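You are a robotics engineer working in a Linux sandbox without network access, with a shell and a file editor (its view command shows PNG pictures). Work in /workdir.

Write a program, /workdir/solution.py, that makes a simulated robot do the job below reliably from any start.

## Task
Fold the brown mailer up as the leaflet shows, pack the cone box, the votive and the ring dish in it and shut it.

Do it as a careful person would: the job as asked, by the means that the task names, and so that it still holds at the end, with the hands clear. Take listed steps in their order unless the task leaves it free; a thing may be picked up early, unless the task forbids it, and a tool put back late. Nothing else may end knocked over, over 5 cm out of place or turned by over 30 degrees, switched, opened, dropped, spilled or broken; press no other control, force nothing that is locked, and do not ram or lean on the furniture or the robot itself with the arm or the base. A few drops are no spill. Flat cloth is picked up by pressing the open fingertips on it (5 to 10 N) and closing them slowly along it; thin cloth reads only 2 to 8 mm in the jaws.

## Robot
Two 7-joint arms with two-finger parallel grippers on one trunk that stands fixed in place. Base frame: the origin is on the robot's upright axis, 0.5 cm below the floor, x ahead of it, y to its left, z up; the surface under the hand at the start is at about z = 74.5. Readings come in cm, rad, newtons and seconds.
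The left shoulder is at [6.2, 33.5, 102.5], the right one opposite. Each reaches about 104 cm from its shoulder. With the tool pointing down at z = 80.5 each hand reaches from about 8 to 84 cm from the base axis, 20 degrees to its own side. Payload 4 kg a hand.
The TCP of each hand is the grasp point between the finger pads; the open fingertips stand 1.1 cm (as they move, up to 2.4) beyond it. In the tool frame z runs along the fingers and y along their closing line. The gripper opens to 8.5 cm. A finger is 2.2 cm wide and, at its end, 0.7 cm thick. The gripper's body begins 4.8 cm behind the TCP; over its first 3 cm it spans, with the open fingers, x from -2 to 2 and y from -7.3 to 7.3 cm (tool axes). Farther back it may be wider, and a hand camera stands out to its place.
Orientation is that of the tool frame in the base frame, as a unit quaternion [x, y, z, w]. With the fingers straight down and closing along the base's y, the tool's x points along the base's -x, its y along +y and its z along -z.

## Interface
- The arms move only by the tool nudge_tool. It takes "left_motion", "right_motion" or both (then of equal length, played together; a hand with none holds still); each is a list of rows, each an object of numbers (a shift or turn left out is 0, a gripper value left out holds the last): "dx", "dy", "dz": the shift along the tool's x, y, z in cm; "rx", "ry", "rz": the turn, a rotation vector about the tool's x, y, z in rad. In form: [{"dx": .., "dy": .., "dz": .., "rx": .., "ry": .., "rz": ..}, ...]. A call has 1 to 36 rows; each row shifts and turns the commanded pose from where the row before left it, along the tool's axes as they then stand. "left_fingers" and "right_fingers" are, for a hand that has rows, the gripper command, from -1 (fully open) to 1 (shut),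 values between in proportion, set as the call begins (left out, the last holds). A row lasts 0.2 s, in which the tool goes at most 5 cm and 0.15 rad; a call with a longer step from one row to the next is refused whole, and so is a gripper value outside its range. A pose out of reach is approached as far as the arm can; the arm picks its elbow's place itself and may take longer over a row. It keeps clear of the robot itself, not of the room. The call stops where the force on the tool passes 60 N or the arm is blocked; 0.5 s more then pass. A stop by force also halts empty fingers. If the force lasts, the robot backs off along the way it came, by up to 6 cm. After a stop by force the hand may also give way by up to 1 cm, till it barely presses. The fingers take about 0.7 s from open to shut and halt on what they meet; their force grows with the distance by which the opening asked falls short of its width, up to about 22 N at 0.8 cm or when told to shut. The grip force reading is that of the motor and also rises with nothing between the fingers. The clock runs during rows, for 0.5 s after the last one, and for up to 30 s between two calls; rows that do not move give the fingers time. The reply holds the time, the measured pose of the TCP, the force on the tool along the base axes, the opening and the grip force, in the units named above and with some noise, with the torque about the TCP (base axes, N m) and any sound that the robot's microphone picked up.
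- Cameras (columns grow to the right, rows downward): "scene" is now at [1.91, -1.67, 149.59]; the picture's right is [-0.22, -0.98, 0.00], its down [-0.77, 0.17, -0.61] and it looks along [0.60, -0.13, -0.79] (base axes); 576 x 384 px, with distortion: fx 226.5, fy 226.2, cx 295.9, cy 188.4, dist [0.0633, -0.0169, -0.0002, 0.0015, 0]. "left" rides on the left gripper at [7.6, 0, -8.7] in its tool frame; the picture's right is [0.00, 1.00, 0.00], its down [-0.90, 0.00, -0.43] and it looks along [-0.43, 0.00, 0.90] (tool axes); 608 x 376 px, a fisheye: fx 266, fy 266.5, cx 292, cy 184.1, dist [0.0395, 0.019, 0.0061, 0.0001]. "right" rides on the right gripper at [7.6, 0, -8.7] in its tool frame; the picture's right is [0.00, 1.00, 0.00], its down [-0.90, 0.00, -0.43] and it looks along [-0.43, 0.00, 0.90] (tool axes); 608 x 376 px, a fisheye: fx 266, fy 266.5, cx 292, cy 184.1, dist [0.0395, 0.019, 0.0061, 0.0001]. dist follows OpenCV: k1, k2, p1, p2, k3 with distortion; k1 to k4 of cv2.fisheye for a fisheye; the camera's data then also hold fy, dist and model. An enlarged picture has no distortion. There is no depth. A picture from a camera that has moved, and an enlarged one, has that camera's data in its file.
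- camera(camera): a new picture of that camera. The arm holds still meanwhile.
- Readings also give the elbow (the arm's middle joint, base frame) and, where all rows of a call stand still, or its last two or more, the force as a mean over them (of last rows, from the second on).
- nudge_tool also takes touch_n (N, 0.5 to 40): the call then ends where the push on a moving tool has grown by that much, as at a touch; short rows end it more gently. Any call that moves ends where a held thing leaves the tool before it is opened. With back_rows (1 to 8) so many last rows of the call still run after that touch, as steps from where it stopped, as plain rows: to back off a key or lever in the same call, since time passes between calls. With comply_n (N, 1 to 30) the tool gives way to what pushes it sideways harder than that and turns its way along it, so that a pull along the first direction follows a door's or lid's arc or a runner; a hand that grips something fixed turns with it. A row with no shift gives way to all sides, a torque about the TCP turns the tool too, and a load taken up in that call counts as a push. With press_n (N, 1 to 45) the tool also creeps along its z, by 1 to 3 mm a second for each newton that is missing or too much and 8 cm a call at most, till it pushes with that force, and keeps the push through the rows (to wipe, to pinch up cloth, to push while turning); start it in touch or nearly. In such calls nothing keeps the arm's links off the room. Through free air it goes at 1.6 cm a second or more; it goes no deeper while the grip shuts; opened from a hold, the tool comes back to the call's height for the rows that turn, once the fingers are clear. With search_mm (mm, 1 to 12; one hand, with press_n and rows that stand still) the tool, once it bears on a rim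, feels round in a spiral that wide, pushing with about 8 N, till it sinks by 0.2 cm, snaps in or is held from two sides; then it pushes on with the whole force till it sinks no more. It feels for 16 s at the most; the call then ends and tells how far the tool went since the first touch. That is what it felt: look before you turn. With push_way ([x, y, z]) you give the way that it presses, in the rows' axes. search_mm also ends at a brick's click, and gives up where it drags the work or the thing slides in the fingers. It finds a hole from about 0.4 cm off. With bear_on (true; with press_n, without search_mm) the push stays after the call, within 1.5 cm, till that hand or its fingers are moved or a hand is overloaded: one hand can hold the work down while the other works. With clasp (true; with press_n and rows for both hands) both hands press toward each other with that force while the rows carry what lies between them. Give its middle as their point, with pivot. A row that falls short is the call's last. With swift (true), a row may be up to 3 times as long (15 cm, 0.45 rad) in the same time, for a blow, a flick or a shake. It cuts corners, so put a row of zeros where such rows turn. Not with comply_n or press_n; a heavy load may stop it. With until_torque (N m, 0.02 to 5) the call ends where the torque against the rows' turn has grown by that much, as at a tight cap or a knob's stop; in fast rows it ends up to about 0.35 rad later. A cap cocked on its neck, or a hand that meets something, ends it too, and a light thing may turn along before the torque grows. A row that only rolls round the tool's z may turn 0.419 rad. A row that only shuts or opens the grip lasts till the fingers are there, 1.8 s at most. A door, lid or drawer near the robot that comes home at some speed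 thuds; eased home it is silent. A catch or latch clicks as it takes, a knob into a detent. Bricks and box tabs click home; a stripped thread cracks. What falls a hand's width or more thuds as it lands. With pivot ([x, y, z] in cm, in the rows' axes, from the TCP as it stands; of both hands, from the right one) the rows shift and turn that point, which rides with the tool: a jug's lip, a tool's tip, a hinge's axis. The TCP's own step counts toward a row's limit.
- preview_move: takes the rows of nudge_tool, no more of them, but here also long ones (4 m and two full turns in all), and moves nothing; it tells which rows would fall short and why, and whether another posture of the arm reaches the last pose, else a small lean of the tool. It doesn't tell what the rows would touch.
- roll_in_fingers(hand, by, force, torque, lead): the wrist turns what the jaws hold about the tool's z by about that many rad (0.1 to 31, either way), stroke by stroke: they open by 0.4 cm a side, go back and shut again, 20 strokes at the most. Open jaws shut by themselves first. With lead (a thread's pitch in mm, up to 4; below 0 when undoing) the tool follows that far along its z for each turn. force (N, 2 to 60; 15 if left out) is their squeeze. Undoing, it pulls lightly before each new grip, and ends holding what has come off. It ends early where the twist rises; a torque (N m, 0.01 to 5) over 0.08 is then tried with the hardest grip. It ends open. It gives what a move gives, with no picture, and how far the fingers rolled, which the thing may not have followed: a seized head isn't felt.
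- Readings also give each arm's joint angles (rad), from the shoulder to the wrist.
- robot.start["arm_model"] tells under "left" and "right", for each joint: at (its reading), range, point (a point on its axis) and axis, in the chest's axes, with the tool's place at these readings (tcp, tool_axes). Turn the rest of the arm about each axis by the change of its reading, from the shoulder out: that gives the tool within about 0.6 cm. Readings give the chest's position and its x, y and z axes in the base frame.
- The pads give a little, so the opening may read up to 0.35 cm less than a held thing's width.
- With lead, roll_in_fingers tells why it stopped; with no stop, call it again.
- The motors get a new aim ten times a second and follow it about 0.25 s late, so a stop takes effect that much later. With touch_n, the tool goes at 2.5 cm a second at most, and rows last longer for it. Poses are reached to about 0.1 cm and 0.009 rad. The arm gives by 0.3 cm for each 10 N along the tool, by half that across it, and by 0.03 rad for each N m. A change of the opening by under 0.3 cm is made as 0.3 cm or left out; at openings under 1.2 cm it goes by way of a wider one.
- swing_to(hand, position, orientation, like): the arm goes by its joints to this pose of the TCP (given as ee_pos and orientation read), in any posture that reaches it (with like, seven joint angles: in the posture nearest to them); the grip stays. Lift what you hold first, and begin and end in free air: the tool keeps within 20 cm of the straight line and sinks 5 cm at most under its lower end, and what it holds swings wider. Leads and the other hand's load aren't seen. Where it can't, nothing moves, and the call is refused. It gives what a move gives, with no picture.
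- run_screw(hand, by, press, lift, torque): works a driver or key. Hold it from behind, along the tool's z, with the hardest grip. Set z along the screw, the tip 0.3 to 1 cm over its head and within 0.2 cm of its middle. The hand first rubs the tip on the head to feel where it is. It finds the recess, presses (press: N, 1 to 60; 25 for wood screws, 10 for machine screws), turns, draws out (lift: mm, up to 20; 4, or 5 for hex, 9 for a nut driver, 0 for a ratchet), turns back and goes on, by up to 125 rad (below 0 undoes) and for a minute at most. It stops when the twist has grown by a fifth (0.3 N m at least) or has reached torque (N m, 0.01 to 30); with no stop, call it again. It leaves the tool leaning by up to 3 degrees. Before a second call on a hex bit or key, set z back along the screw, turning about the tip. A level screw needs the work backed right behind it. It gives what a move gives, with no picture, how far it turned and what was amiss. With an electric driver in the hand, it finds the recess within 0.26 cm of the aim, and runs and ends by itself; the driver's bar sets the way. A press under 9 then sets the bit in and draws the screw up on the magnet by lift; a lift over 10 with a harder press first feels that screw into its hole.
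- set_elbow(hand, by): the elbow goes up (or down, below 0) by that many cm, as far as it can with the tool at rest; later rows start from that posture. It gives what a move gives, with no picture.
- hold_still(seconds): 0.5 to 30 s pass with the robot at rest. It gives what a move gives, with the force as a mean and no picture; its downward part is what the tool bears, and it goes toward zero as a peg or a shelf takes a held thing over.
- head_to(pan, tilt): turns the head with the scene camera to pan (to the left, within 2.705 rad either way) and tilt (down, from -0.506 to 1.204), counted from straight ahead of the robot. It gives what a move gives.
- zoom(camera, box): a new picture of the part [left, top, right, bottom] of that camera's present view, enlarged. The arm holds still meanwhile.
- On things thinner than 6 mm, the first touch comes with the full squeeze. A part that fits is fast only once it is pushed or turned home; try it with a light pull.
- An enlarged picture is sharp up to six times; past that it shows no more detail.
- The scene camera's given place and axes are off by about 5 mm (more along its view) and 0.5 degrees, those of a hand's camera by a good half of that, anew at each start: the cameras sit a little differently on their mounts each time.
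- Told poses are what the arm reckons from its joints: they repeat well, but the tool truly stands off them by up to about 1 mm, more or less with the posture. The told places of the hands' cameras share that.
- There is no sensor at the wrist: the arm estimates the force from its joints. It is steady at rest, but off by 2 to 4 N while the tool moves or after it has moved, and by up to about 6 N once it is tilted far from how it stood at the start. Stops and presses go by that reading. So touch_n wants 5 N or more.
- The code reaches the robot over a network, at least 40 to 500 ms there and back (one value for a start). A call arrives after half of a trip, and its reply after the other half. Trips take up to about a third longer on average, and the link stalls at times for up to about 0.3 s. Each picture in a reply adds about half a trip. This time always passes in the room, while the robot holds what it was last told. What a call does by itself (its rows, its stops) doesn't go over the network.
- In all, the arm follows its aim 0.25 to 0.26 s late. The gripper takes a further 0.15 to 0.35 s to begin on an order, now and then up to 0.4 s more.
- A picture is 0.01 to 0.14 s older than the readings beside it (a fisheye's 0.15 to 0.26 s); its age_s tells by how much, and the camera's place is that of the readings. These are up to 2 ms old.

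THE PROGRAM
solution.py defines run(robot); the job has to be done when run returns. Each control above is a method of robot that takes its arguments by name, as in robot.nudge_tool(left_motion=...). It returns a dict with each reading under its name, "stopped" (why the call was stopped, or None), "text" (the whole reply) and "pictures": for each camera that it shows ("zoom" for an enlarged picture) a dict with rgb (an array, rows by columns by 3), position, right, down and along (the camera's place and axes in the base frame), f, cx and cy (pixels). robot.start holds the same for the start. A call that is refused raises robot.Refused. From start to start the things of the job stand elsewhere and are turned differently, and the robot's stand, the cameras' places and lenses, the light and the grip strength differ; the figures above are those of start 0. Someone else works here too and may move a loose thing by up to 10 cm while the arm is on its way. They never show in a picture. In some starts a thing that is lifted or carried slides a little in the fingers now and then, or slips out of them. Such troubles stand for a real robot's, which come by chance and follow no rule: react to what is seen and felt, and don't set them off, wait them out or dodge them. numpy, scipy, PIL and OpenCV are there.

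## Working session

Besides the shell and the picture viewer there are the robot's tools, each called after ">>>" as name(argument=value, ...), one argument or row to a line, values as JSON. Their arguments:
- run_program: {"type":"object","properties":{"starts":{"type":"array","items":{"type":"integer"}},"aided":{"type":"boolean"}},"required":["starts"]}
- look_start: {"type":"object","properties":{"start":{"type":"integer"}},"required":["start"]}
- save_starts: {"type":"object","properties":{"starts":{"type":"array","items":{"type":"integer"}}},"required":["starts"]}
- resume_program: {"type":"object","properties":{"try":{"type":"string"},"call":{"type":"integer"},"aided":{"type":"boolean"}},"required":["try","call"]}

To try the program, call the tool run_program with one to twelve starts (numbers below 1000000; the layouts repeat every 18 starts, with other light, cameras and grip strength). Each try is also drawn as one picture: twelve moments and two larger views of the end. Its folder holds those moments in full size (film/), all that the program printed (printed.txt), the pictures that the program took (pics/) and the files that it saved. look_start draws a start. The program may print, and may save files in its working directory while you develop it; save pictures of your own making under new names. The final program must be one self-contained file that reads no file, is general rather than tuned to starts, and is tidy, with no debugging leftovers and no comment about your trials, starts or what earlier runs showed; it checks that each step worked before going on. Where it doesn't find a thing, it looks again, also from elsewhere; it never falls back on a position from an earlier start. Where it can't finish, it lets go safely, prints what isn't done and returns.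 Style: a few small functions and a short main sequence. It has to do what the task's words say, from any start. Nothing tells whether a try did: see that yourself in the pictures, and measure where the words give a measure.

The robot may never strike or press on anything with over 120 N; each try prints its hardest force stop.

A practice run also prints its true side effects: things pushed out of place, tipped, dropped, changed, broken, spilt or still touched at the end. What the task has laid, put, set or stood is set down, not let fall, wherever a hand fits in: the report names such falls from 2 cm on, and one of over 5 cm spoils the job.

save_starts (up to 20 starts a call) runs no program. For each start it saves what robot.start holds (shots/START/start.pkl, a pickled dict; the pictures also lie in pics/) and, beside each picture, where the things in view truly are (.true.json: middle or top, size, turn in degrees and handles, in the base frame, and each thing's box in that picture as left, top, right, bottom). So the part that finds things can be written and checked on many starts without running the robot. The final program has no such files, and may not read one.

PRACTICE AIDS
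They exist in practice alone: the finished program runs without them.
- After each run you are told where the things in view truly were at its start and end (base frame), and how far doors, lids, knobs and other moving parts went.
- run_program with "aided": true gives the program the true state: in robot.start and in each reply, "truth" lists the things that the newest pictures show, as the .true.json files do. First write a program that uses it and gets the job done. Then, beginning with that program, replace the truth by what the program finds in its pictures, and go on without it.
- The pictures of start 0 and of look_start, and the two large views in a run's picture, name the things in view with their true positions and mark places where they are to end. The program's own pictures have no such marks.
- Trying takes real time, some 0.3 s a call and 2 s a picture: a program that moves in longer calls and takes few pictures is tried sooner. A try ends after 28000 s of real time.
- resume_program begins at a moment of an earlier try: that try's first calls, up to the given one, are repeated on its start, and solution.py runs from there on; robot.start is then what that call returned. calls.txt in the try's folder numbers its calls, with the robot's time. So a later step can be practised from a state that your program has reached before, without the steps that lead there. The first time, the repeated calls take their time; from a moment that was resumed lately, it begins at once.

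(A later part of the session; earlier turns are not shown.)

```bash
cd /workdir && cat dev/fold.py
```

```text
# ---------------------------------------------------------------- folding

CREASE_TIME = 5.0
LEANS = 0, -8, 8, -16, -24, -32
HINGE_Z, WALL_U, WALL_V, EAR_V, HEIGHT, EAR = 0.15, 6.15, 9.58, 9.25, 6.11, 5.55
LID_HINGE, FLAP_HINGE = vec(6.2, 0, 6.26), vec(6.45, 0, 18.15)


def outward(hand, **lean):
    """Fingers closing along u, the camera on the hand's own side."""
    return tool(180 + 90 * SIDE[hand], **lean)


def park(rig, hand, ahead=0):
    """Takes a hand aside, from where its camera sees the mailer and that side of the table."""
    side = SIDE[hand]
    places = [[tips_at((ahead + u, v * side, rig.travel + 2), tool(180 - 90 * side, u, (v - 10) * side))]
              for v in (22, 17) for u in (0, -8, 8, -16)]
    rig.reach(hand, 0, *rig.roomy(hand, places, 3))


def hold_down(rig, hand):
    """Pins the flat blank to the table with the shut fingers."""
    v, lean = (1.5, 25) if hand == "left" else (2.6, -38)
    pins = [[tips_at((3.5, v, 1.8), turn(Z, a * SIDE[hand]) @ outward(hand, v=lean))] for a in (0, -15, 15, 30)]
    rig.reach(hand, 0, *rig.roomy(hand, pins))
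    if not rig.touch(hand, -2 * Z):
        raise Trouble("the blank was not felt")
    rig.bear(hand, 42)


def hold_wall(rig, hand, u, v, axes, top=(0, 0, 0), spot=None):
    """Holds the mailer by an upright panel, whose top may stand off its foot, and presses it on the table."""
    way = [tips_at(point, axes, 0.3) for point in (vec(u, v, 5) + top, (u, v, 2.8), (u, v, 1.3))]
    drawn = carried(rig.to_frame(spot), way[2]) if spot else way[2]
    rig.reach(hand, 3.5, *rig.roomy(hand, [[*way, drawn], [*way, (way[2][0], drawn[1])]]))
    rig.move(hand, way[1])
    rig.grip(hand, 1.3)
    rig.move(hand, way[2])
    rig.touch(hand, -1.5 * Z)
    rig.pinch(hand)
    rig.bear(hand, 30)


def let_go(rig, hand, gap=0.0, away=None):
    if rig.holder and rig.holder[0] == hand:
        rig.ride(None)
    rig.move(hand, rig.pose(hand))
    rig.grip(hand, gap)
    if away:
        rig.move(hand, away, step=0.7)
    rig.rise(hand)


def on_flap(hinge, out, degrees, radius):
    """A point on the back of a flap that is raised by this angle."""
    a = np.radians(degrees)
    return hinge + radius * (np.cos(a) * out + np.sin(a) * Z) + HINGE_Z * (np.sin(a) * out - np.cos(a) * Z)


def pry(rig, hand, hinge, out, length, newtons, then):
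    """Lifts a flat flap by its edge with the side of the shut fingers, so that it stays partly up."""
    def finger(degrees, off, up=0.0):
        return tips_at(on_flap(hinge, out, degrees, length) + off * out + up * Z, then[0][1], 0, -out)

    rig.reach(hand, 0, finger(0, -2.2, 1), finger(0, 0.8), finger(52, -1), *then[::4])
    rig.move(hand, finger(0, 0.8, 0.7), step=0.6)
    idle = rig.force(hand)
    rig.touch(hand, -1.3 * Z)
    table, bite = np.clip(rig.tip(hand)[2], -0.2, 0.2), 0.15
    rig.move(hand, finger(0, 0.7, table + 0.06), finger(0, -bite, table + 0.06), step=0.15)
    length = (rig.tip(hand, -out) - hinge) @ out
    rig.move(hand, finger(0, 0.15, table + 0.06), finger(0, 0.1, table - 0.12), finger(0, -bite, table - 0.08), step=0.1)
    for _ in range(8):
        missing = newtons - (rig.force(hand) - idle) @ out
        log('  edge %.2f z %.2f bite %.2f missing %.1f' % ((rig.tip(hand, -out) - hinge) @ out - length, rig.tip(hand)[2] - table, bite, missing))
        if missing < 1.5:
            break
        bite = min(bite + 0.5, bite + missing / 20, newtons / 8)
        rig.move(hand, finger(0, -bite, table - 0.05), step=0.1)
    more = max(0.35, 0.55 * bite)
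    rig.move(hand, *[finger(a, -bite - more * min(1, a / 10), table) for a in 52 * np.linspace(0.1, 1, 20) ** 2])
    rig.wait(1.5)
    rig.move(hand, finger(42, 1.3), finger(20, 1.2))


def behind(hinge, out, length, axes, degrees):
    """The shut fingers pushing on the back of a flap that is raised by this angle."""
    if degrees < 90:
        point = on_flap(hinge, out, degrees, length - 0.25) - np.interp(degrees, [50, 90], [1.5, 1.0]) * Z
    else:
        point = on_flap(hinge, out, degrees, length - 1.2)
    return tips_at(point, axes, 0, -out)


def crease(rig, hand, way, out):
    """Follows a flap round, holds it there till the crease has set, and lets it back."""
    rig.move(hand, shifted(way[0], 1.4 * out), *way)
    rig.wait(CREASE_TIME)
    back = way[:len(way) // 3:-2]
    rig.move(hand, *back, shifted(back[-1], 1.5 * out))
    rig.rise(hand)


def fold_front_wall(rig, hand):
    side = SIDE[hand]
    way = [behind(vec(-WALL_U, 6.5 * side, HINGE_Z), -X, HEIGHT, tool(180, v=10 * side), a) for a in range(20, 143, 4)]
    pry(rig, hand, vec(-WALL_U, 2 * side, HINGE_Z), -X, HEIGHT, 18, way)
    crease(rig, hand, way, -X)


def fold_front_ear(rig, hand):
    """Sweeps an ear of the standing front wall round into the box, creases it and sets the wall up again."""
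    side = SIDE[hand]

    def finger(degrees):
        a = np.radians(degrees)
        axes = tool(90 + 90 * side, -15 * np.cos(a), 15 * side * max(0, np.sin(a)))
        return tips_at((-6.5 + 4.7 * np.sin(a), side * (EAR_V + 4.7 * np.cos(a)), 2), axes)

    way = [finger(a) for a in range(-60, 136, 5)]
    rig.reach(hand, 0, *way[::3])
    rig.move(hand, *way)
    rig.wait(CREASE_TIME)
    rig.move(hand, *way[:20:-2])
    rig.reach(hand, 0, tips_at((-9.5, 6 * side, 5), tool(180), 0, X))
    rig.shift(hand, 3.2 * X)
    rig.shift(hand, -2.5 * X, step=0.15)
    rig.rise(hand)


def fold_back_ear(rig, hand):
    out = SIDE[hand] * Y
    hinge = vec(8.8, 0, HINGE_Z) + EAR_V * out
    way = rig.roomy(hand, [[behind(hinge, out, EAR, outward(hand, u=lean), a) for a in range(20, 157, 4)] for lean in LEANS])
    pry(rig, hand, hinge, out, EAR, 6, way)
    crease(rig, hand, way, out)


def crease_side(rig, hand):
    """Pries a side's inner wall off the table and creases the outer wall, which then stands half up."""
    out = SIDE[hand] * Y
    arc = (7.5, 11, 14.5, 17.6, 19.3, 20.8, 22), (10.1, 9.7, 8.3, 6, 3, 0.9, 0.6)
    way = [tips_at(v * out + (-1, 0, np.interp(v, *arc)), tool(270), 0, -out) for v in np.linspace(22, 7.5, 30)]
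    pry(rig, hand, vec(-1, 0, HINGE_Z) + (WALL_V + 6.3) * out, out, 6.27, 10, way)
    crease(rig, hand, way, out)


def raise_back_wall(rig, hand):
    """Takes the back wall by the corner of its ear and stands it up."""
    def grasp(degrees, lean):
        point = vec(WALL_U, SIDE[hand] * EAR_V, HINGE_Z) + turn(Y, -degrees) @ vec(3.8, 0, 5.0)
        axes = tool(0, u=lean + 15 - degrees / 4.5)
        return tips_at(point + 0.6 * axes[:, 2], axes)

    way = rig.roomy(hand, [[grasp(a, lean) for a in range(0, 89, 2)] for lean in LEANS])
    rig.reach(hand, 3, *way[::11])
    rig.pinch(hand)
    rig.move(hand, *way)
    rig.travel = 27
    for _ in range(14):
        rest = vec(1.1, SIDE[hand] * EAR_V, 2.2) - rig.tip(hand)
        if rest[2] < -0.7 and rig.force(hand)[2] < 38:
            rig.shift(hand, 0.4 * rest / np.linalg.norm(rest), step=0.2)
    rig.move(hand, rig.pose(hand))
    if rig.tip(hand)[2] > 4 or not rig.holds(hand):
        raise Trouble("the back wall did not come up")


def roll_side(rig, hand):
    """Stands a side up, sharpens its inner crease by a squeeze, and rolls the inner wall over the ears."""
    def finger(v, z, gap, lean=15):
        return tips_at((np.interp(lean, [15, 36], [-1.5, 2.5]), SIDE[hand] * v, z), tool(180, u=-lean), gap, SIDE[hand] * Y)

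    def sweep(gap, first, *last):
        return [finger(v, z, gap) for v, z in (first, (17, 8.3), (11, 8.0), (8, 7.8), (6.2, 7.4), (5.7, 6.5), *last)]

    bend, sharpen, roll = sweep(0, (21, 5.5), (5.7, 5), (5.7, 13)), sweep(6.4, (17, 13), (4, 4), (4, 2.4)), sweep(5.8, (17, 13), (5.7, 5.5))
    closing = (5.4, 5.2, 4.8, 15), (5.4, 3.6, 4.1, 15), (6.4, 2.6, 3.2, 20), (7.4, 2.2, 2.2, 36), (8.2, 1.8, 1.4, 36)
    home, away = finger(8.55, 1.5, 1.4, 36), finger(7.7, 8, 3)
    rig.reach(hand, 0, *bend, *sharpen, *roll, finger(*closing[1]), home, away)
    rig.move(hand, *bend, step=0.7)
    rig.grip(hand, 6.4)
    rig.move(hand, *sharpen, step=0.7)
    slack = rig.gap(hand)
    rig.squeeze(hand, 6.1, 5, lambda: rig.gap(hand) < slack - 0.15)
    rig.grip(hand, 8.2)
    rig.shift(hand, 10.5 * Z)
    rig.grip(hand, 5.8)
    rig.move(hand, *roll, step=0.7)
    for v, z, gap, lean in closing:
        rig.move(hand, finger(v, z, gap, lean), step=0.7)
        rig.grip(hand, gap)
        if rig.gap(hand) > gap + 1.2 or rig.force(hand)[2] > 14:
            break
    else:
        rig.move(hand, home, step=0.3)
        press_tabs(rig, hand)
    let_go(rig, hand, rig.gap(hand) + 2, away)


def press_tabs(rig, hand):
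    """Presses the double wall down with the palm while the fingers by turns squeeze it and ease off, till both tabs click."""
    for gap in [0.65, 1.35] * 5 + [0.65]:
        rig.grip(hand, gap)
        if rig.gap(hand) < 1.5:
            rig.press(hand, 43)
            rig.press(hand, 0 if rig.clicks > 1 else 49)
        rig.wait(2)
        if rig.clicks > 1:
            break


def fold_flap(rig, hand):
    """Turns the tuck flap over by its side edge, then presses it on, leaving it the spring that will hold the lid shut."""
    def grasp(degrees, v=5.9):
        R = turn(Y, -degrees)
        return tips_at(FLAP_HINGE + R @ vec(0, v, 3.8), R @ tool(270, v=80))

    rig.reach(hand, 4, tips_at((6, 14, 27), outward(hand, v=30)), grasp(0, 12), grasp(0), grasp(60), grasp(120), grasp(70, 12))
    rig.move(hand, grasp(0, 12), grasp(0))
    rig.pinch(hand)
    rig.move(hand, *[grasp(a) for a in range(5, 121, 5)])
    rig.wait(2)
    rig.pinch(hand)
    rig.move(hand, *[grasp(a) for a in range(110, 69, -10)])
    rig.grip(hand, 3)
    rig.move(hand, grasp(70, 12), tips_at((4, 12, 27), outward(hand, v=25)))
    way = [tips_at(FLAP_HINGE + (-ahead, 3, up), outward(hand, v=25)) for ahead, up in ((4.6, 3), (4.6, -2), (3.5, -3.3))]
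    rig.reach(hand, 0, *way)
    rig.move(hand, *way, step=0.7)
    rig.wait(CREASE_TIME)
    rig.move(hand, *way[::-1], step=0.7)
    rig.travel = 21.5


def fold_wing(rig, hand):
    """Sweeps a wing of the standing lid round until it lies against the lid."""
    side = SIDE[hand]

    def finger(degrees):
        u, v = np.interp(degrees, [60, 110, 175], [9, -5, -30]), np.interp(degrees, [60, 140], [14, 26])
        point = vec(6.3, 8.5 * side, 8.6) + turn(Z, side * degrees) @ vec(1.25, 2.6 * side, 0)
        return tips_at(point, tool(180 + side * min(degrees, 115), u, side * v))

    way = [finger(a) for a in range(-30, 176, 5)]
    rig.reach(hand, 0, tips_at((10, 11 * side, 19), tool(180 - 30 * side, -5, 14 * side)), *way[::5], way[19])
    rig.move(hand, *way)
    rig.wait(CREASE_TIME)
    rig.move(hand, *way[:18:-2])
    park(rig, hand)


def tip_lid(rig, hand):
    """Tips the lid forward by its ridge, so that it stays leaning."""
    way = [tips_at(LID_HINGE + turn(Y, -a) @ vec(0.1, 0, 11.2), outward(hand, v=8 * SIDE[hand]), 1.6) for a in range(0, 61, 2)]
    rig.reach(hand, 1.6, shifted(way[0], 2 * Z), way[-1])
    rig.move(hand, *way, step=0.5)
    rig.wait(CREASE_TIME)
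    rig.grip(hand, 8.5)


def shut_lid(rig, hand):
    """Presses the leaning lid home with one finger while the other steers the flap in; ends looking across the lid."""
    def straddle(degrees, gap):
        return tips_at(LID_HINGE + turn(Y, -degrees) @ vec(HINGE_Z, 0, 5.5), outward(hand, v=8 * SIDE[hand]), gap, -X)

    away = shifted(straddle(81, 8.5), 6 * Z), tips_at((-3.5, 13 * SIDE[hand], 13), outward(hand, v=25 * SIDE[hand]), 8.5)
    rig.reach(hand, 8.5, shifted(straddle(32, 8.5), 2 * Z), straddle(90, 8.5), *away)
    for degrees, gap in ((32, 7), (48, 6.5), (57, 6), (68, 6), (72, 6.6), (75, 7.2), (78, 7.9), (81, 8.5)):
        rig.move(hand, straddle(degrees, gap), step=0.4)
        rig.grip(hand, gap)
    rig.press(hand, 24)
    rig.wait(2 * CREASE_TIME)
    rig.move(hand, straddle(81, 8.5), step=0.15)
    rig.move(hand, *away)
```

```bash
cd /workdir && cat dev/core.py
```

```text
import re
from collections import namedtuple
from contextlib import suppress
from itertools import product

import cv2
import numpy as np
from scipy import ndimage
from scipy.spatial.distance import cdist
from scipy.spatial.transform import Rotation

X, Y, Z = np.eye(3)
SIDE = {"left": 1, "right": -1}
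OTHER = {"left": "right", "right": "left"}


class Trouble(Exception):
    """A step could not be done."""


# ---------------------------------------------------------------- poses

def vec(*parts):
    return np.array(parts, float)


def turn(axis, degrees):
    """Rotation matrix about an axis of any length."""
    return Rotation.from_rotvec(np.radians(degrees) * np.asarray(axis) / max(np.linalg.norm(axis), 1e-9)).as_matrix()


def heading(way):
    return np.degrees(np.arctan2(way[1], way[0]))


def tool(spin, u=0.0, v=0.0):
    """Fingers down, spun about the vertical, with the wrist leaning toward u and v (degrees)."""
    return turn(np.cross(Z, [u, v, 0]), np.hypot(u, v)) @ turn(Z, spin) @ np.diag([-1.0, 1, -1])


def tip_offset(axes, gap, facing=None):
    """From the TCP to the middle of the fingertips, or to their working edge that faces a given way."""
    x, y, _ = (0, 0, 0) if facing is None else np.asarray(facing) @ axes
    edge = (1.1 * np.sign(x), 0) if abs(x) > abs(y) else (0, -gap / 2 * np.sign(y))
    return axes @ vec(*edge, np.sqrt(5.75 ** 2 - (gap / 2 - 0.57) ** 2) - 3.31)


def tips_at(point, axes, gap=0.0, facing=None):
    return np.asarray(point, float) - tip_offset(axes, gap, facing), axes


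def shifted(pose, way):
    return pose[0] + way, pose[1]


def carried(frame, pose):
    """A pose that is given within a frame, as seen from outside it."""
    return frame[0] + frame[1] @ pose[0], frame[1] @ pose[1]


def in_steps(path, step):
    """Cuts a path into steps that fit a row."""
    way = [path[0]]
    for (p, R), (q, S) in zip(path, path[1:]):
        r = Rotation.from_matrix(R.T @ S).as_rotvec()
        count = 1 + int(max(np.linalg.norm(q - p) / step, np.linalg.norm(r) / 0.14))
        way += [(p + k * (q - p), R @ Rotation.from_rotvec(k * r).as_matrix()) for k in np.arange(1, count + 1) / count]
    return way


def rows(poses):
    """Rows for nudge_tool that lead from each pose to the next."""
    steps = [np.r_[R.T @ (q - p), Rotation.from_matrix(R.T @ S).as_rotvec()] for (p, R), (q, S) in zip(poses, poses[1:])]
    return [dict(zip(("dx", "dy", "dz", "rx", "ry", "rz"), step.tolist())) for step in steps]


# ---------------------------------------------------------------- arms

class Arm:
    """Kinematics of one arm in the base frame, for many postures at once."""

    HAND = np.array([(0, 0, -22, 4), (0, 0, -13, 4.2), (5, 2.5, -15, 2.8), (5, -2.5, -15, 2.8), (8, 0, -10, 2.2),
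                     (-4, 0, -10, 2.3), (0, 4.8, -6, 2.3), (0, -4.8, -6, 2.3), (0, 0, 0, 2.4)])
    RADII = np.r_[[5.5] * 4, [5] * 4, HAND[:, 3]]
    CORNERS = np.r_[1, 2, 3, 4, 3, 2, 2, 2, 0 * HAND[:, 3]]  # how far the joints' housings may stand out of the balls

    def __init__(self, model, chest):
        self.model, self.chest = {key: np.array(value) for key, value in model.items()}, chest

    def shape(self, joints):
        """Points and axes of the joints, and the tool's position and axes."""
        R, t, points, axes = np.tile(np.eye(3), (len(joints), 1, 1)), self.chest, [], []
        for point, axis, angle in zip(self.model["point"], self.model["axis"], (joints - self.model["at"]).T):
            points.append(R @ point + t)
            axes.append(R @ axis)
            R = R @ Rotation.from_rotvec(np.outer(angle, axis)).as_matrix()
            t = points[-1] - R @ point
        return np.stack(points, 1), np.stack(axes, 1), R @ self.model["tcp"] + t, R @ self.model["tool_axes"].T

    def solve(self, pose, joints, rounds):
        """Moves postures to a pose by the least joint motion, as the robot does; also gives what they miss it by."""
        for _ in range(rounds):
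            points, axes, tcp, R = self.shape(joints)
            miss = np.hstack([(pose[0] - tcp) / 30, Rotation.from_matrix(pose[1] @ R.swapaxes(1, 2)).as_rotvec()])
            J = np.concatenate([np.cross(axes, tcp[:, None] - points) / 30, axes], 2)
            step = (J @ np.linalg.solve(J.swapaxes(1, 2) @ J + 1e-4 * np.eye(6), miss[..., None]))[..., 0]
            joints = joints + step / np.maximum(1, np.abs(step).max(1, keepdims=True) / 0.4)
        return joints, np.linalg.norm(miss, axis=1)

    def balls(self, joints):
        """Middles of balls that cover the arm and the hand."""
        points, _, tcp, R = self.shape(joints)
        limbs = [points[:, a] + k * (points[:, a + 2] - points[:, a]) for a in (1, 3) for k in (0.25, 0.5, 0.75, 1)]
        return np.concatenate([np.stack(limbs, 1), tcp[:, None] + self.HAND[:, :3] @ R.swapaxes(1, 2)], 1)

    def play(self, joints):
        """How far the joints are from their ends."""
        return np.minimum(joints - self.model["range"][:, 0], self.model["range"][:, 1] - joints).min(1)


class Rig:
    """The robot, driven in the mailer's frame: u toward the lid, v to the left, z up from the table."""

    def __init__(self, robot):
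        self.robot, self.state = robot, robot.start
        self.arms = {hand: Arm(robot.start["arm_model"][hand], vec(*robot.start["chest position"])) for hand in SIDE}
        self.origin, self.axes = vec(50, 0, 74.5), np.eye(3)
        self.aim = {hand: self.reading(hand) for hand in SIDE}
        self.holder, self.clicks = None, 0
        self.wall = Y, -100.0
        self.travel = 11.0

    def reading(self, hand):
        return vec(*self.state[hand + "_ee_pos"]), Rotation.from_quat(self.state[hand + "_orientation"]).as_matrix()

    def joints(self, hand):
        return np.array([self.state[hand + "_joint angles"]])

    def to_base(self, pose):
        return carried((self.origin, self.axes), pose)

    def to_frame(self, pose):
        return self.axes.T @ (pose[0] - self.origin), self.axes.T @ pose[1]

    def pose(self, hand):
        return self.to_frame(self.reading(hand))

    def gap(self, hand):
        return self.state[hand + "_gripper_width"]

    def holds(self, hand, newtons=3.5):
        return self.gap(hand) > 0.12 and self.state[hand + "_grasp_force"] > newtons

    def tip(self, hand, facing=None):
        position, axes = self.pose(hand)
        return position + tip_offset(axes, self.gap(hand), facing)

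    def force(self, hand):
        return self.axes.T @ self.state[hand + "_contact_force"]

    def ride(self, hand):
        """From now on the frame goes along with this hand, which holds the mailer."""
        self.holder = hand and (hand, self.tip(hand), self.pose(hand)[1][:, 1])

    def place(self, pose):
        """Sets the frame to the mailer's pose as seen."""
        self.origin, self.axes = pose
        self.ride(self.holder and self.holder[0])

    def take(self, reply):
        self.state = reply
        self.clicks += reply["text"].count("click")
        if self.holder:
            hand, tip, across = self.holder
            self.axes = self.axes @ turn(Z, np.degrees(np.arcsin(np.cross(across, self.pose(hand)[1][:, 1])[2])))
            self.origin[:2] += (self.axes @ (self.tip(hand) - tip))[:2]

    def go(self, hand, path, step, **options):
        """Runs a hand through poses and gives why it stopped early; card that flicks past the fingers or jolts the holder doesn't count."""
        path = [self.to_base(pose) for pose in path]
        for _ in range(20):
            way = in_steps([self.aim[hand], *path], step)
            self.take(self.robot.nudge_tool(**{hand + "_motion": rows(way[:37])}, **options))
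            why = "out of reach" if "out of reach" in self.state["text"] else self.state["stopped"]
            hitch = re.search(rf"row (\d+).*(left the tool|{OTHER[hand]} hand.: the force)", self.state["text"])
            self.aim[hand] = self.reading(hand) if why else way[:37][-1]
            path = way[int(hitch[1]) if hitch else 37:]
            if hitch and self.holder and "force" in hitch[2]:
                self.bear(self.holder[0], 35)
            if not hitch and (why or not path):
                break
        return why

    def move(self, hand, *path, step=4.5, **options):
        why = self.go(hand, path, step, **options)
        if why:
            raise Trouble(f"the {hand} hand was stopped: {why}")

    def touch(self, hand, way, newtons=5.0, step=0.12):
        """Feels along `way`; tells whether the hand met something."""
        return "force" in (self.go(hand, [shifted(self.to_frame(self.aim[hand]), way)], step, touch_n=newtons) or "")

    def shift(self, hand, way, **options):
        self.move(hand, shifted(self.to_frame(self.aim[hand]), way), **options)

    def rise(self, hand):
        """Draws the hand straight up until its fingertips are at the travelling height."""
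        if self.tip(hand)[2] < self.travel - 0.5:
            self.move(hand, self.above(self.pose(hand)))

    def grip(self, hand, gap):
        self.take(self.robot.nudge_tool(**{hand + "_motion": [{"dz": 0.0}], hand + "_fingers": max(-1.0, float(1 - gap / 4.25))}))

    def squeeze(self, hand, first, last, enough):
        """Closes in small steps from one opening toward another; tells whether it was enough."""
        for gap in np.arange(first, last, -0.32):
            self.grip(hand, gap)
            if enough():
                return True
        return False

    def pinch(self, hand):
        self.grip(hand, 0)
        if not self.holds(hand):
            raise Trouble(f"the {hand} hand missed the card")

    def press(self, hand, newtons):
        """Pushes down in small steps until the hand feels this force."""
        for _ in range(16):
            if np.linalg.norm(self.force(hand)) < newtons:
                self.go(hand, [shifted(self.to_frame(self.aim[hand]), -0.3 * Z)], 0.2)

    def bear(self, hand, newtons):
        """Presses down and keeps doing so; the frame then goes along with this hand."""
        down = self.aim[hand][1].T @ -Z
        self.take(self.robot.nudge_tool(**{hand + "_motion": [{"dz": 0.0}] * 4}, press_n=newtons, bear_on=True, push_way=down.tolist()))
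        self.aim[hand] = self.reading(hand)[0] - 0.04 * newtons * Z, self.aim[hand][1]
        self.ride(hand)

    def wait(self, seconds):
        self.take(self.robot.hold_still(seconds=seconds))

    def room(self, hand, joints):
        """How far postures keep from the wall, the robot's trunk and shoulder, the other arm and the joints' ends (cm)."""
        arm, other = self.arms[hand], OTHER[hand]
        balls, others = arm.balls(joints), self.arms[other].balls(self.joints(other))[0]
        (x, y, z), shoulder = balls.transpose(2, 0, 1), arm.model["point"][0]
        gaps = [balls @ self.wall[0] - self.wall[1] - Arm.CORNERS, np.hypot(x + 2, y) - 8, np.maximum(x - 14, z - 90),
                np.where(Arm.RADII < 5, np.hypot(x - shoulder[0], y - shoulder[1]) - 9, np.inf),
                (cdist(balls.reshape(-1, 3), others) - Arm.RADII).min(1).reshape(x.shape) - 1]
        return np.minimum((np.min(gaps, 0) - Arm.RADII).min(1), 25 * arm.play(joints))

    def route(self, hand, path):
        """The postures by which to swing to a path so that the arm has most room there and along it, and that room."""
        arm, now, here = self.arms[hand], self.joints(hand), self.reading(hand)[0]
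        poses = in_steps([self.to_base(pose) for pose in (self.above(path[0]), *path, self.above(path[-1]))], 4.0)
        aim = -SIDE[hand] * np.radians(heading(poses[0][0] - arm.model["point"][1]))
        seeds = vec(aim, 0.6, 0, 1.5, 0, 0.8, 0) + np.random.default_rng(0).uniform(-1, 1, (150, 7)) * (1.2, 0.6, 1.5, 0.5, 2, 1, 3)
        joints = (arm.solve(poses[0], np.vstack([now, seeds]), 25)[0] + np.pi) % (2 * np.pi) - np.pi
        change, route, rooms, bends = joints - now, [], [], []
        cost = np.abs(joints[:, 2] + 0.2) + 0.3 * np.abs(change[:, :6]).max(1) + (joints[:, 5] < 0)
        for k in np.arange(1, 13) / 12:
            position = here + k * (poses[0][0] - here)
            between, miss = arm.solve((position, arm.shape(now + k * change)[3]), now + k * change, 3)
            upright = arm.balls(between)[..., 2].min(1) > position[2] - 1
            rooms.append(np.where((miss < 0.02) & upright, self.room(hand, between) + max(0, 3 - self.room(hand, now)[0]), -20))
            route.append(between)
        for pose in poses:
            joints, miss = arm.solve(pose, joints, 2)
            rooms.append(np.minimum(self.room(hand, joints), np.where(miss < 0.05, np.inf, -2 * np.tanh(5 * miss))))
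            bends.append(np.abs(joints[:, 5]))
        cramp = np.interp(rooms, [-20, -0.2, 0, 2, 7], [99, 20, 7, 2, 0])
        best = np.argmin(cost + cramp.max(0) + cramp.mean(0) + np.interp(np.min(bends, 0), [0, 0.3], [8, 0]))
        stride = 12 // min(4, 1 + int(np.abs(change[best, :6]).max() / 0.5))
        return np.array(route)[stride - 1::stride, best], np.min(rooms, 0)[best]

    def roomy(self, hand, paths, ample=1.0):
        """The first of several paths that leaves the arm ample room, else the best of them."""
        rooms = []
        while len(rooms) < len(paths) and max(rooms, default=0) < ample:
            rooms.append(self.route(hand, paths[len(rooms)])[1])
        return paths[np.argmax(rooms)]

    def above(self, pose):
        return shifted(pose, max(0.0, self.travel - pose[0][2] - tip_offset(pose[1], 0)[2]) * Z)

    def swing(self, hand, route):
        """Goes through postures by the joints, or by rows where the robot finds no such way."""
        for joints, position, axes in zip(route, *self.arms[hand].shape(route)[2:]):
            try:
                self.take(self.robot.swing_to(hand=hand, position=position.tolist(), like=joints.tolist(),
                                              orientation=Rotation.from_matrix(axes).as_quat().tolist()))
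            except self.robot.Refused:
                self.move(hand, self.to_frame((position, axes)))
            self.aim[hand] = self.reading(hand)
            if "left the tool" not in (self.state["stopped"] or "left the tool"):
                raise Trouble(f"the {hand} arm was stopped: {self.state['stopped']}")

    def unwind(self, hand):
        """Brings an arm whose shoulder is bent over backward into the usual posture."""
        now = self.joints(hand)[0]
        if now[1] < 0:
            self.swing(hand, np.linspace(now, [0.1, 0.1, 0, 1.7, 0, 1.35, now[6]], 4)[1:])

    def reach(self, hand, gap, *path):
        """Brings the hand over the work to the first pose of a path, in a posture that suits the rest of it."""
        self.rise(hand)
        if abs(self.gap(hand) - gap) > 0.15:
            self.grip(hand, gap)
        route, room = self.route(hand, path)
        log('   room %.1f' % room, len(route), route[-1])
        if room < -2:
            raise Trouble(f"the {hand} arm has no room for its next move")
        self.swing(hand, route)
        self.move(hand, self.above(path[0]), path[0])
```

```bash
cd /workdir && cat dev/main.py && cat dev/spy.py && cat dev/t7.py && cat dev/b && cat dev/ed.py && ls dev
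```

```text
# ---------------------------------------------------------------- the job

SPOTS = (-3, -17), (-3, 17), (10, -22), (10, 22), (-13, 0)
WORK_SPOT, WORK_PLAY = vec(53, -4, 5), vec(2, 5, 5)
LID_ROOM = np.array([(0, 4, 10), (0, -4, 10), (7, 7, 8), (7, -7, 8)])
SIDES_ROOM = np.array([*LID_ROOM, (3, 12, 5), (-3, 12, 5), (-1, -21, 5.5), (-1, -24, 4)])


def find(rig, eyes, shape, views):
    """The pose of a thing in the base frame; where the views lack it, the hands go and look from elsewhere."""
    for ahead in (0, 14, -12, None):
        pose, score = search(views, shape, rig.origin)
        log('  search', shape.name, pose[0], '%.2f' % score)
        if score > 0.55:
            return eyes.fit(views, shape, pose)[0]
        if ahead is None:
            raise Trouble(f"the {shape.name} was not found")
        for hand in SIDE:
            park(rig, hand, ahead)
        views = eyes.look()


def survey(rig, eyes):
    """Finds the wall and the blank, feels how high it lies and sets the cameras right by its outline."""
    rig.travel, rig.wall = 20, find_wall(eyes.first, rig.origin[2])
    for hand in SIDE:
        rig.unwind(hand)
    rig.place(find(rig, eyes, BLANK, eyes.first))
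    views, heights = [], []
    for hand in SIDE:
        park(rig, hand)
    for hand in SIDE:
        high, low = (tips_at((2, 4 * SIDE[hand], z), outward(hand, v=15 * SIDE[hand])) for z in (16, 4.5))
        rig.reach(hand, 0, high, low)
        views += eyes.look(hand)
        rig.move(hand, low)
        if not rig.touch(hand, -8 * Z):
            raise Trouble("the table was not felt")
        heights.append(rig.tip(hand)[2] - 0.62)
        park(rig, hand)
    rig.origin[2] += min(heights)
    views += eyes.look()
    rig.place(eyes.fit(views, BLANK, find(rig, eyes, BLANK, views[-3:]), mounts=True)[0])
    rig.travel, rig.wall = 11, find_wall(eyes.first + views, rig.origin[2])
    return eyes.first + views


def work_spot(rig, views, circles):
    """The pose nearest to where both arms work best that keeps off the wall and has these circles (u, v, radius) free."""
    points = grid(0.5, rig.origin[2])

    def cells(places):
        return (places - points[0, 0]).T[:2] / 0.5

    def cost(spot):
        pose = spot * (1, 1, 0), turn(Z, spot[2])
        room = ndimage.map_coordinates(clearance, cells(placed(circles[:, :2], pose)), order=1) - circles[:, 2]
        room = np.r_[room, placed([(0, -24)], pose) @ rig.wall[0] - rig.wall[1] - 9]
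        return np.sum(((spot - WORK_SPOT) / WORK_PLAY) ** 2) + 3 * np.sum(np.minimum(0, room) ** 2)

    blank = cells(placed(1.06 * BLANK.outline, (rig.origin, rig.axes)))
    free = cv2.fillPoly(np.uint8(bare(views, points)), [np.int32(blank[::-1].T.round())], 1)
    clearance = 0.5 * ndimage.distance_transform_edt(ndimage.median_filter(free, 5))
    x, y, yaw = min(np.mgrid[40:66, -30:30, -20:40:5].reshape(3, -1).T, key=cost)
    return vec(x, y, rig.origin[2]), turn(Z, yaw)


def slide(rig, hand, pose):
    """Eases the holding hand's push, takes it to another pose and presses down again."""
    rig.move(hand, shifted(rig.pose(hand), 0.4 * Z), shifted(pose, 0.4 * Z), step=0.7)
    rig.bear(hand, 30)


def draw(rig, hand, spot):
    """Draws the held mailer over the table to a spot; tells whether that was needed."""
    shift, R = rig.to_frame(spot)
    log('  slide by', shift, heading(R[:, 0]))
    needed = np.linalg.norm(shift) > 2 or abs(heading(R[:, 0])) > 6
    if needed:
        slide(rig, hand, carried((shift, R), rig.pose(hand)))
    return needed


def draw_by_ear(rig, eyes, spot):
    """The mailer may swing about the held ear's crease, so it is looked for on that arc and the ear is set straight again."""
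    def look():
        park(rig, "right")
        guesses = [rig.to_base((pivot - turn(Z, a) @ pivot, turn(Z, a))) for a in sorted(range(-30, 19, 6), key=abs)]
        rig.place(eyes.best_fit(eyes.look("right", "scene"), RIGHT_SIDE, guesses))

    pivot, straight = vec(WALL_U, EAR_V, 0), rig.pose("left")
    for _ in range(3):
        if draw(rig, "left", spot):
            look()
    for _ in range(2):
        if abs(rig.pose("left")[0][1] - straight[0][1]) > 0.5:
            rig.ride(None)
            slide(rig, "left", straight)
            look()


def fold(rig, eyes, step, hand, spot, shape=None):
    """Does a fold until no card shows at a spot where the panel was before; with a shape, the mailer is measured anew."""
    points = vec(1, SIDE[hand], 1) * spot + np.outer(np.linspace(-0.6, 0.6, 5), Y)
    for _ in range(4):
        step(rig, hand)
        views = eyes.look(hand, OTHER[hand], "scene") if shape else eyes.look(hand)
        if shape:
            rig.place(eyes.fit(views, shape, (rig.origin, rig.axes))[0])
        card = views[0].shows(rig.origin + points @ rig.axes.T, CARD).mean()
        log('  check %s %.2f' % (step.__name__, card))
        if card < 0.95:
            return
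    raise Trouble(f"{step.__name__} did not work on the {hand}")


def pin(rig, eyes, hand):
    """Pins the blank down, and once more if it turns out to lie elsewhere."""
    for _ in range(3):
        hold_down(rig, hand)
        before, views = rig.origin, eyes.look()
        rig.place(eyes.best_fit(views, BLANK, [(before, rig.axes), search(views, BLANK, before, 12)[0]]))
        log('  pin', rig.origin - before)
        if np.linalg.norm(rig.origin - before) < 1.5:
            return
        let_go(rig, hand)
    raise Trouble("the blank could not be pinned down")


def fold_flat(rig, eyes):
    """The folds that are made on the flat blank."""
    pin(rig, eyes, "right")
    fold(rig, eyes, fold_front_wall, "left", (-11, 3, 0), BLANK)
    fold(rig, eyes, fold_front_ear, "left", (-6.9, 13, 2.5), BLANK)
    fold(rig, eyes, fold_back_ear, "left", (9, 13, 0), BLANK)
    fold(rig, eyes, crease_side, "left", (0, 18, 0), BLANK)
    park(rig, "left")
    let_go(rig, "right")
    park(rig, "right")
    pin(rig, eyes, "left")
    fold(rig, eyes, fold_back_ear, "right", (9, 13, 0), BLANK)
    let_go(rig, "left")


def lock_side(rig, hand):
    rig.clicks = 0
    for _ in range(3):
        roll_side(rig, hand)
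        if rig.clicks:
            return
    raise Trouble(f"the {hand} side's tabs did not click home")


def fold_sides(rig, eyes, spot):
    hold_wall(rig, "left", -WALL_U, 3, outward("left", v=15), -X)
    raise_back_wall(rig, "right")
    let_go(rig, "left", 3.5)
    hold_wall(rig, "left", 2.2, 8.7, turn(Z, 8) @ tool(0, u=-12), spot=spot)
    let_go(rig, "right", 3)
    park(rig, "right")
    draw_by_ear(rig, eyes, spot)
    fold(rig, eyes, fold_front_ear, "right", (-6.9, 13, 2.5))
    fold(rig, eyes, crease_side, "right", (3.5, 21, 0))
    lock_side(rig, "right")
    hold_wall(rig, "right", -2.2, -EAR_V, tool(180, u=-14))
    let_go(rig, "left", 3)
    lock_side(rig, "left")
    let_go(rig, "right", 3)


def measure(rig, eyes, *hands):
    """Parks these hands and takes the box's pose anew."""
    for hand in hands:
        park(rig, hand)
    views = eyes.look()
    pose, count = eyes.fit(views, BOX, (rig.origin, rig.axes))
    log('  box', rig.to_frame(pose)[0], heading(rig.to_frame(pose)[1][:, 0]), count)
    if count > 40:
        rig.place(pose)
    return views


def fold_lid(rig, eyes, spot):
    for hand in SIDE:
        holder = OTHER[hand]
        hold_wall(rig, holder, -WALL_U, 5.3 * SIDE[holder], outward(holder, v=14 * SIDE[holder]), spot=spot)
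        if hand == "left":
            draw(rig, holder, spot)
            fold_flap(rig, hand)
        fold(rig, eyes, fold_wing, hand, (6.3, 12.3, 13))
        let_go(rig, holder, 3)
        measure(rig, eyes, *SIDE)


def choose_plan(rig, views, good, pose, bias, room):
    """The first way of fetching a thing that leaves the arm this much room, if there is one."""
    spots = [spot for spot in SPOTS if bare(views, placed(regular(12, 4) + spot, (rig.origin, rig.axes))).all()]
    return next((plan for plan in plans(good, pose[0], heading(pose[1][:, 0]), spots, bias)
                 if rig.route(plan.hand, plan.path[3:0:-1] + plan.path)[1] > room), None)


def pack(rig, eyes):
    """Puts the goods into the box, looking anew after each go."""
    views, seen = measure(rig, eyes, *SIDE), None
    for good in GOODS:
        for bias, room in zip((0, 0, 50, -50, 0, 90, -90, 0, 0, 0), [0.3] * 3 + [-0.5] * 3 + [-1] * 4):
            log('  inside', good.shape.name, '%.2f' % search(views, good.shape, rig.origin, 8)[1])
            if search(views, good.shape, rig.origin, 8)[1] > 0.23:
                break
            plan = choose_plan(rig, views, good, rig.to_frame(seen or find(rig, eyes, good.shape, views)), bias, room)
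            if plan:
                seen = pick(rig, eyes, good.shape, plan)
                put(rig, plan)
                views = measure(rig, eyes, plan.hand)
        else:
            raise Trouble(f"the {good.shape.name} is not in the box")


def withdraw(rig, hand):
    """Sets down what the hand may hold, opens it and lifts it clear."""
    with suppress(Trouble, rig.robot.Refused):
        if rig.holds(hand) and rig.gap(hand) > 0.4:
            rig.touch(hand, -rig.tip(hand)[2] * Z, step=0.4)
        let_go(rig, hand, rig.gap(hand) + 1.5)


def run(robot):
    rig, eyes = Rig(robot), Eyes(robot)
    undone = ["folding the mailer", "packing the goods", "shutting the lid"]
    try:
        views = survey(rig, eyes)
        sides_spot, lid_spot = (work_spot(rig, views, circles) for circles in (SIDES_ROOM, LID_ROOM))
        fold_flat(rig, eyes)
        fold_sides(rig, eyes, sides_spot)
        undone.pop(0)
        pack(rig, eyes)
        undone.pop(0)
        fold_lid(rig, eyes, lid_spot)
        tip_lid(rig, "left")
        fold(rig, eyes, shut_lid, "left", (-4.5, -8.5, 7.4), BOX)
        print("The mailer is folded, packed and shut.")
    except (Trouble, robot.Refused) as trouble:
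        print(f"Not done: {', '.join(undone)} ({trouble}).")
        for hand in SIDE:
            withdraw(rig, hand)
ARM_MODEL={'left': {'at': [0.35064, 0.42167, -0.35605, 1.3467, 0.14504, 1.39871, 2.43945], 'range': [[-3.05433, 3.05433], [-2.19911, 2.19911], [-3.05433, 3.05433], [0.03491, 2.53073], [-3.05433, 3.05433], [-2.04204, 2.04204], [-3.05433, 3.05433]], 'point': [[6.0, 33.0, -12.84], [6.18, 33.5, 0.0], [14.49, 31.15, 19.2], [22.18, 27.7, 38.48], [37.45, 13.93, 35.0], [45.41, 7.17, 33.19], [45.39, 7.15, 16.44]], 'axis': [[0.0, 0.0, -1.0], [0.3435, 0.9391, 0.0], [0.3844, -0.1406, 0.9124], [0.6207, 0.771, -0.1427], [0.7517, -0.6369, -0.1712], [0.6464, 0.763, -0.0003], [-0.0003, -0.0002, -1.0]], 'slides': [False, False, False, False, False, False, False], 'tcp': [45.39, 7.15, 2.24], 'tool_axes': [[-1.0, 0.0007, 0.0003], [0.0007, 1.0, -0.0002], [-0.0003, -0.0002, -1.0]]}, 'right': {'at': [0.63862, 0.41801, 1.27444, 1.50325, -0.39811, 1.51599, -2.50961], 'range': [[-3.05433, 3.05433], [-2.19911, 2.19911], [-3.05433, 3.05433], [0.03491, 2.53073], [-3.05433, 3.05433], [-2.04204, 2.04204], [-3.05433, 3.05433]], 'point': [[6.0, -33.0, -12.84], [6.32, -33.43, 0.0], [13.56, -28.85, 19.23], [20.75, -23.28, 38.2], [37.86, -35.12, 36.77], [46.39, -41.37, 36.17], [46.37, -41.35, 19.43]], 'axis': [[0.0, 0.0, 1.0], [-0.5961, 0.8029, 0.0], [-0.326, -0.242, -0.9139], [0.5277, 0.7555, -0.3883], [-0.8046, 0.5911, 0.0567], [0.592, 0.8059, -0.0013], [0.0023, 0.0, 1.0]], 'slides': [False, False, False, False, False, False, False], 'tcp': [46.33, -41.35, 5.22], 'tool_axes': [[-1.0, 0.0016, 0.0023], [0.0016, 1.0, 0.0], [-0.0023, 0.0, -1.0]]}}
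import sys, time, traceback, json
np.set_printoptions(precision=2, suppress=True, linewidth=200)
LOG = open('log.txt', 'w'); JL = open('joints.txt', 'w')
def log(*a): print(*a, file=LOG, flush=True)
def f1(v, n=1): return ','.join(f'{x:.{n}f}'.replace('-0.0','0.0') if n==1 else f'{x:.{n}f}' for x in v)
class Spy:
    def __init__(s, robot, n=0):
        s._r = robot; s.start = dict(robot.start); s.start.setdefault('arm_model', ARM_MODEL); s.Refused = robot.Refused; s.n = n; s.rig = None
        s.T = {t['name']: t for t in s.start.get('truth') or []}; s.shown = {}; s.at = {}; s.scene = s.start['pictures'].get('scene')
        if 'left_ee_pos' not in s.start: s.start.update(s.hold_still(seconds=0.5))
    def __getattr__(s, name):
        def call(**k):
            fr = [f for f in traceback.extract_stack() if f.name not in ('call','move','go','squeeze','touch','shift','grip','bear','wait','swing','rise','reach','<lambda>')][-1]
            try: r = getattr(s._r, name)(**k)
            except s.Refused as e:
                log('REFUSED', name, fr.name, str(e)[:300]); raise
            s.n += 1
            now = {t['name']: t for t in r.get('truth') or []}; s.T.update(now)
            if 'left_ee_pos' in r and s.rig:
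                g = s.rig; old = g.state; g.state = r
                hs = [h for h in SIDE if h + '_motion' in k or k.get('hand') == h] or list(SIDE)
                A = {''.join(w[0] for w in n[13:].split()): round(t['now'], 1 if n.endswith('lid') and t['now'] > 85 else None) for n, t in sorted(now.items()) if 'now' in t}
                m = now.get('brown mailer')
                if m: A['M'] = f1(np.round(g.axes.T @ (np.array(m['centre']) - g.origin) * 4) / 4) + f"y{round(m['yaw'] + 90 - np.degrees(np.arctan2(g.axes[1,0], g.axes[0,0])))}t{m['tilt']}"
                for nm in ('votive', 'ring dish', 'cone box'):
                    if nm in now and np.linalg.norm(np.array(now[nm]['centre']) - s.at.setdefault(nm, np.array(now[nm]['centre']))) > 0.5: s.at[nm] = np.array(now[nm]['centre']); A[nm[:4]] = f1(g.axes.T @ (s.at[nm] - g.origin)) + f"t{now[nm].get('tilt')}"
                ch = {a: b for a, b in A.items() if s.shown.get(a, 0) != b}; s.shown.update(A)
                tag = {'nudge_tool': 'T' if 'touch_n' in k else 'P' if 'press_n' in k else 'G' if any(h + '_fingers' in k for h in SIDE) else '', 'swing_to': 'S', 'hold_still': 'W'}.get(name, name)
                log(f"{s.n} {fr.name} {tag}", *[f"{h[0]}[{f1(g.tip(h))}]w{g.gap(h):.2f}/{r[h+'_grasp_force']:.0f} F[{f1(g.force(h),0)}]" for h in hs], *[f'{a}={b}' for a, b in ch.items()])
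                print(s.n, fr.name, tag, *[f"{h[0]} {f1(r[h+'_joint angles'],2)} e {f1(r[h+'_elbow'],0)}" for h in SIDE], file=JL, flush=True)
                g.state = old
                extra = [l for l in r['text'].split('\n') if not l.startswith(('time_s', 'left_', 'right_', 'chest', 'head', 'left joints', 'right joints', 'truth', 'stops so far', 'hardest press')) and 'changed by as much' not in l and 'mean' not in l]
                if extra: log('   !', ' | '.join(extra)[:220])
            return r
        return call
def true_frame(g):
    T = g.robot.T; m = T['brown mailer']; c = np.array(m['centre'], float); a = m['yaw'] + 90
    g.origin = vec(c[0], c[1], T['votive']['foot_top_z'][0] if not g.origin[2] else g.origin[2]); g.axes = turn(Z, a)
def begin(robot, n=0):
    spy = Spy(robot, n); g = Rig(spy); spy.rig = g
    if spy.T: true_frame(g)
    return g
def shot(g, at=(0, 0, 3), half=20):
    s = g.robot
    if s.scene is None: s.scene = s.camera(camera='scene')['pictures']['scene']
    c = s.scene; d = g.origin + g.axes @ np.array(at, float) - c['position']; zc = d @ c['along']
    x, y, w = c['cx'] + c['f'] * (d @ c['right']) / zc, c['cy'] + c['f'] * (d @ c['down']) / zc, c['f'] * half / zc
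    s.zoom(camera='scene', box=[int(x - w), int(y - w / 1.5), int(x + w), int(y + w / 1.5)])
_run, _init = run, Rig.__init__
def _i(s, robot):
    _init(s, robot); robot.rig = s
    if robot.T and N0 == 0: s.true = vec(*robot.T['brown mailer']['centre']), turn(Z, robot.T['brown mailer']['yaw'] + 90)
Rig.__init__ = _i
def _t(s, text): Exception.__init__(s, text); log('Trouble:', text, '/'.join(f.name for f in traceback.extract_stack()[-6:-1]))
Trouble.__init__ = _t
def run(robot):
    g = begin(robot, N0)
    try: trial(g)
    except Exception: log('Error', traceback.format_exc()[-700:])

def trial(g):
    _run(g.robot)
    log('END', *[f'{a}={b}' for a, b in g.robot.shown.items()])
#!/bin/bash
# b trial [first call number]
cd /workdir; { cat dev/core.py dev/see.py dev/fold.py dev/pack.py dev/main.py dev/spy.py dev/$1.py 2>/dev/null; echo; echo "N0=${2:-0}"; } > solution.py; python3 -m py_compile solution.py
def sub(f,a,b,n=1):
    f='/workdir/dev/'+f+'.py'; s=open(f).read(); assert a in s,(f,a); open(f,'w').write(s.replace(a,b) if n==0 else s.replace(a,b,n))
def fn(f,name,new):
    """replace a top-level function"""
    import re
    f='/workdir/dev/'+f+'.py'; s=open(f).read(); m=re.search(r'^def %s\(.*?(?=^\S|\Z)'%name,s,re.S|re.M); assert m,name
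    tail='\n\n\n' if m.end()<len(s) else '\n'
    open(f,'w').write(s[:m.start()]+(new.strip('\n')+tail if new.strip() else '')+s[m.end():])
def meth(f,name,new):
    import re
    f='/workdir/dev/'+f+'.py'; s=open(f).read(); m=re.search(r'^    def %s\(.*?(?=\n+    def |\n+\S|\n*\Z)'%name,s,re.S|re.M); assert m,name
    open(f,'w').write(s[:m.start()]+new.strip('\n')+s[m.end():])
b
core.py
cv.py
d18
dry.py
dry2.py
e1.py
e2.py
e3.py
e4.py
e5.py
e6.py
e7.py
ed.py
f18
fold.py
fz
hand.py
k
l
lib0.py
m.py
main.py
pack.py
r
s
see.py
spy.py
t1.py
t10.py
t11.py
t12.py
t2.py
t3.py
t4.py
t5.py
t6.py
t7.py
t8.py
t9.py
top.py
```

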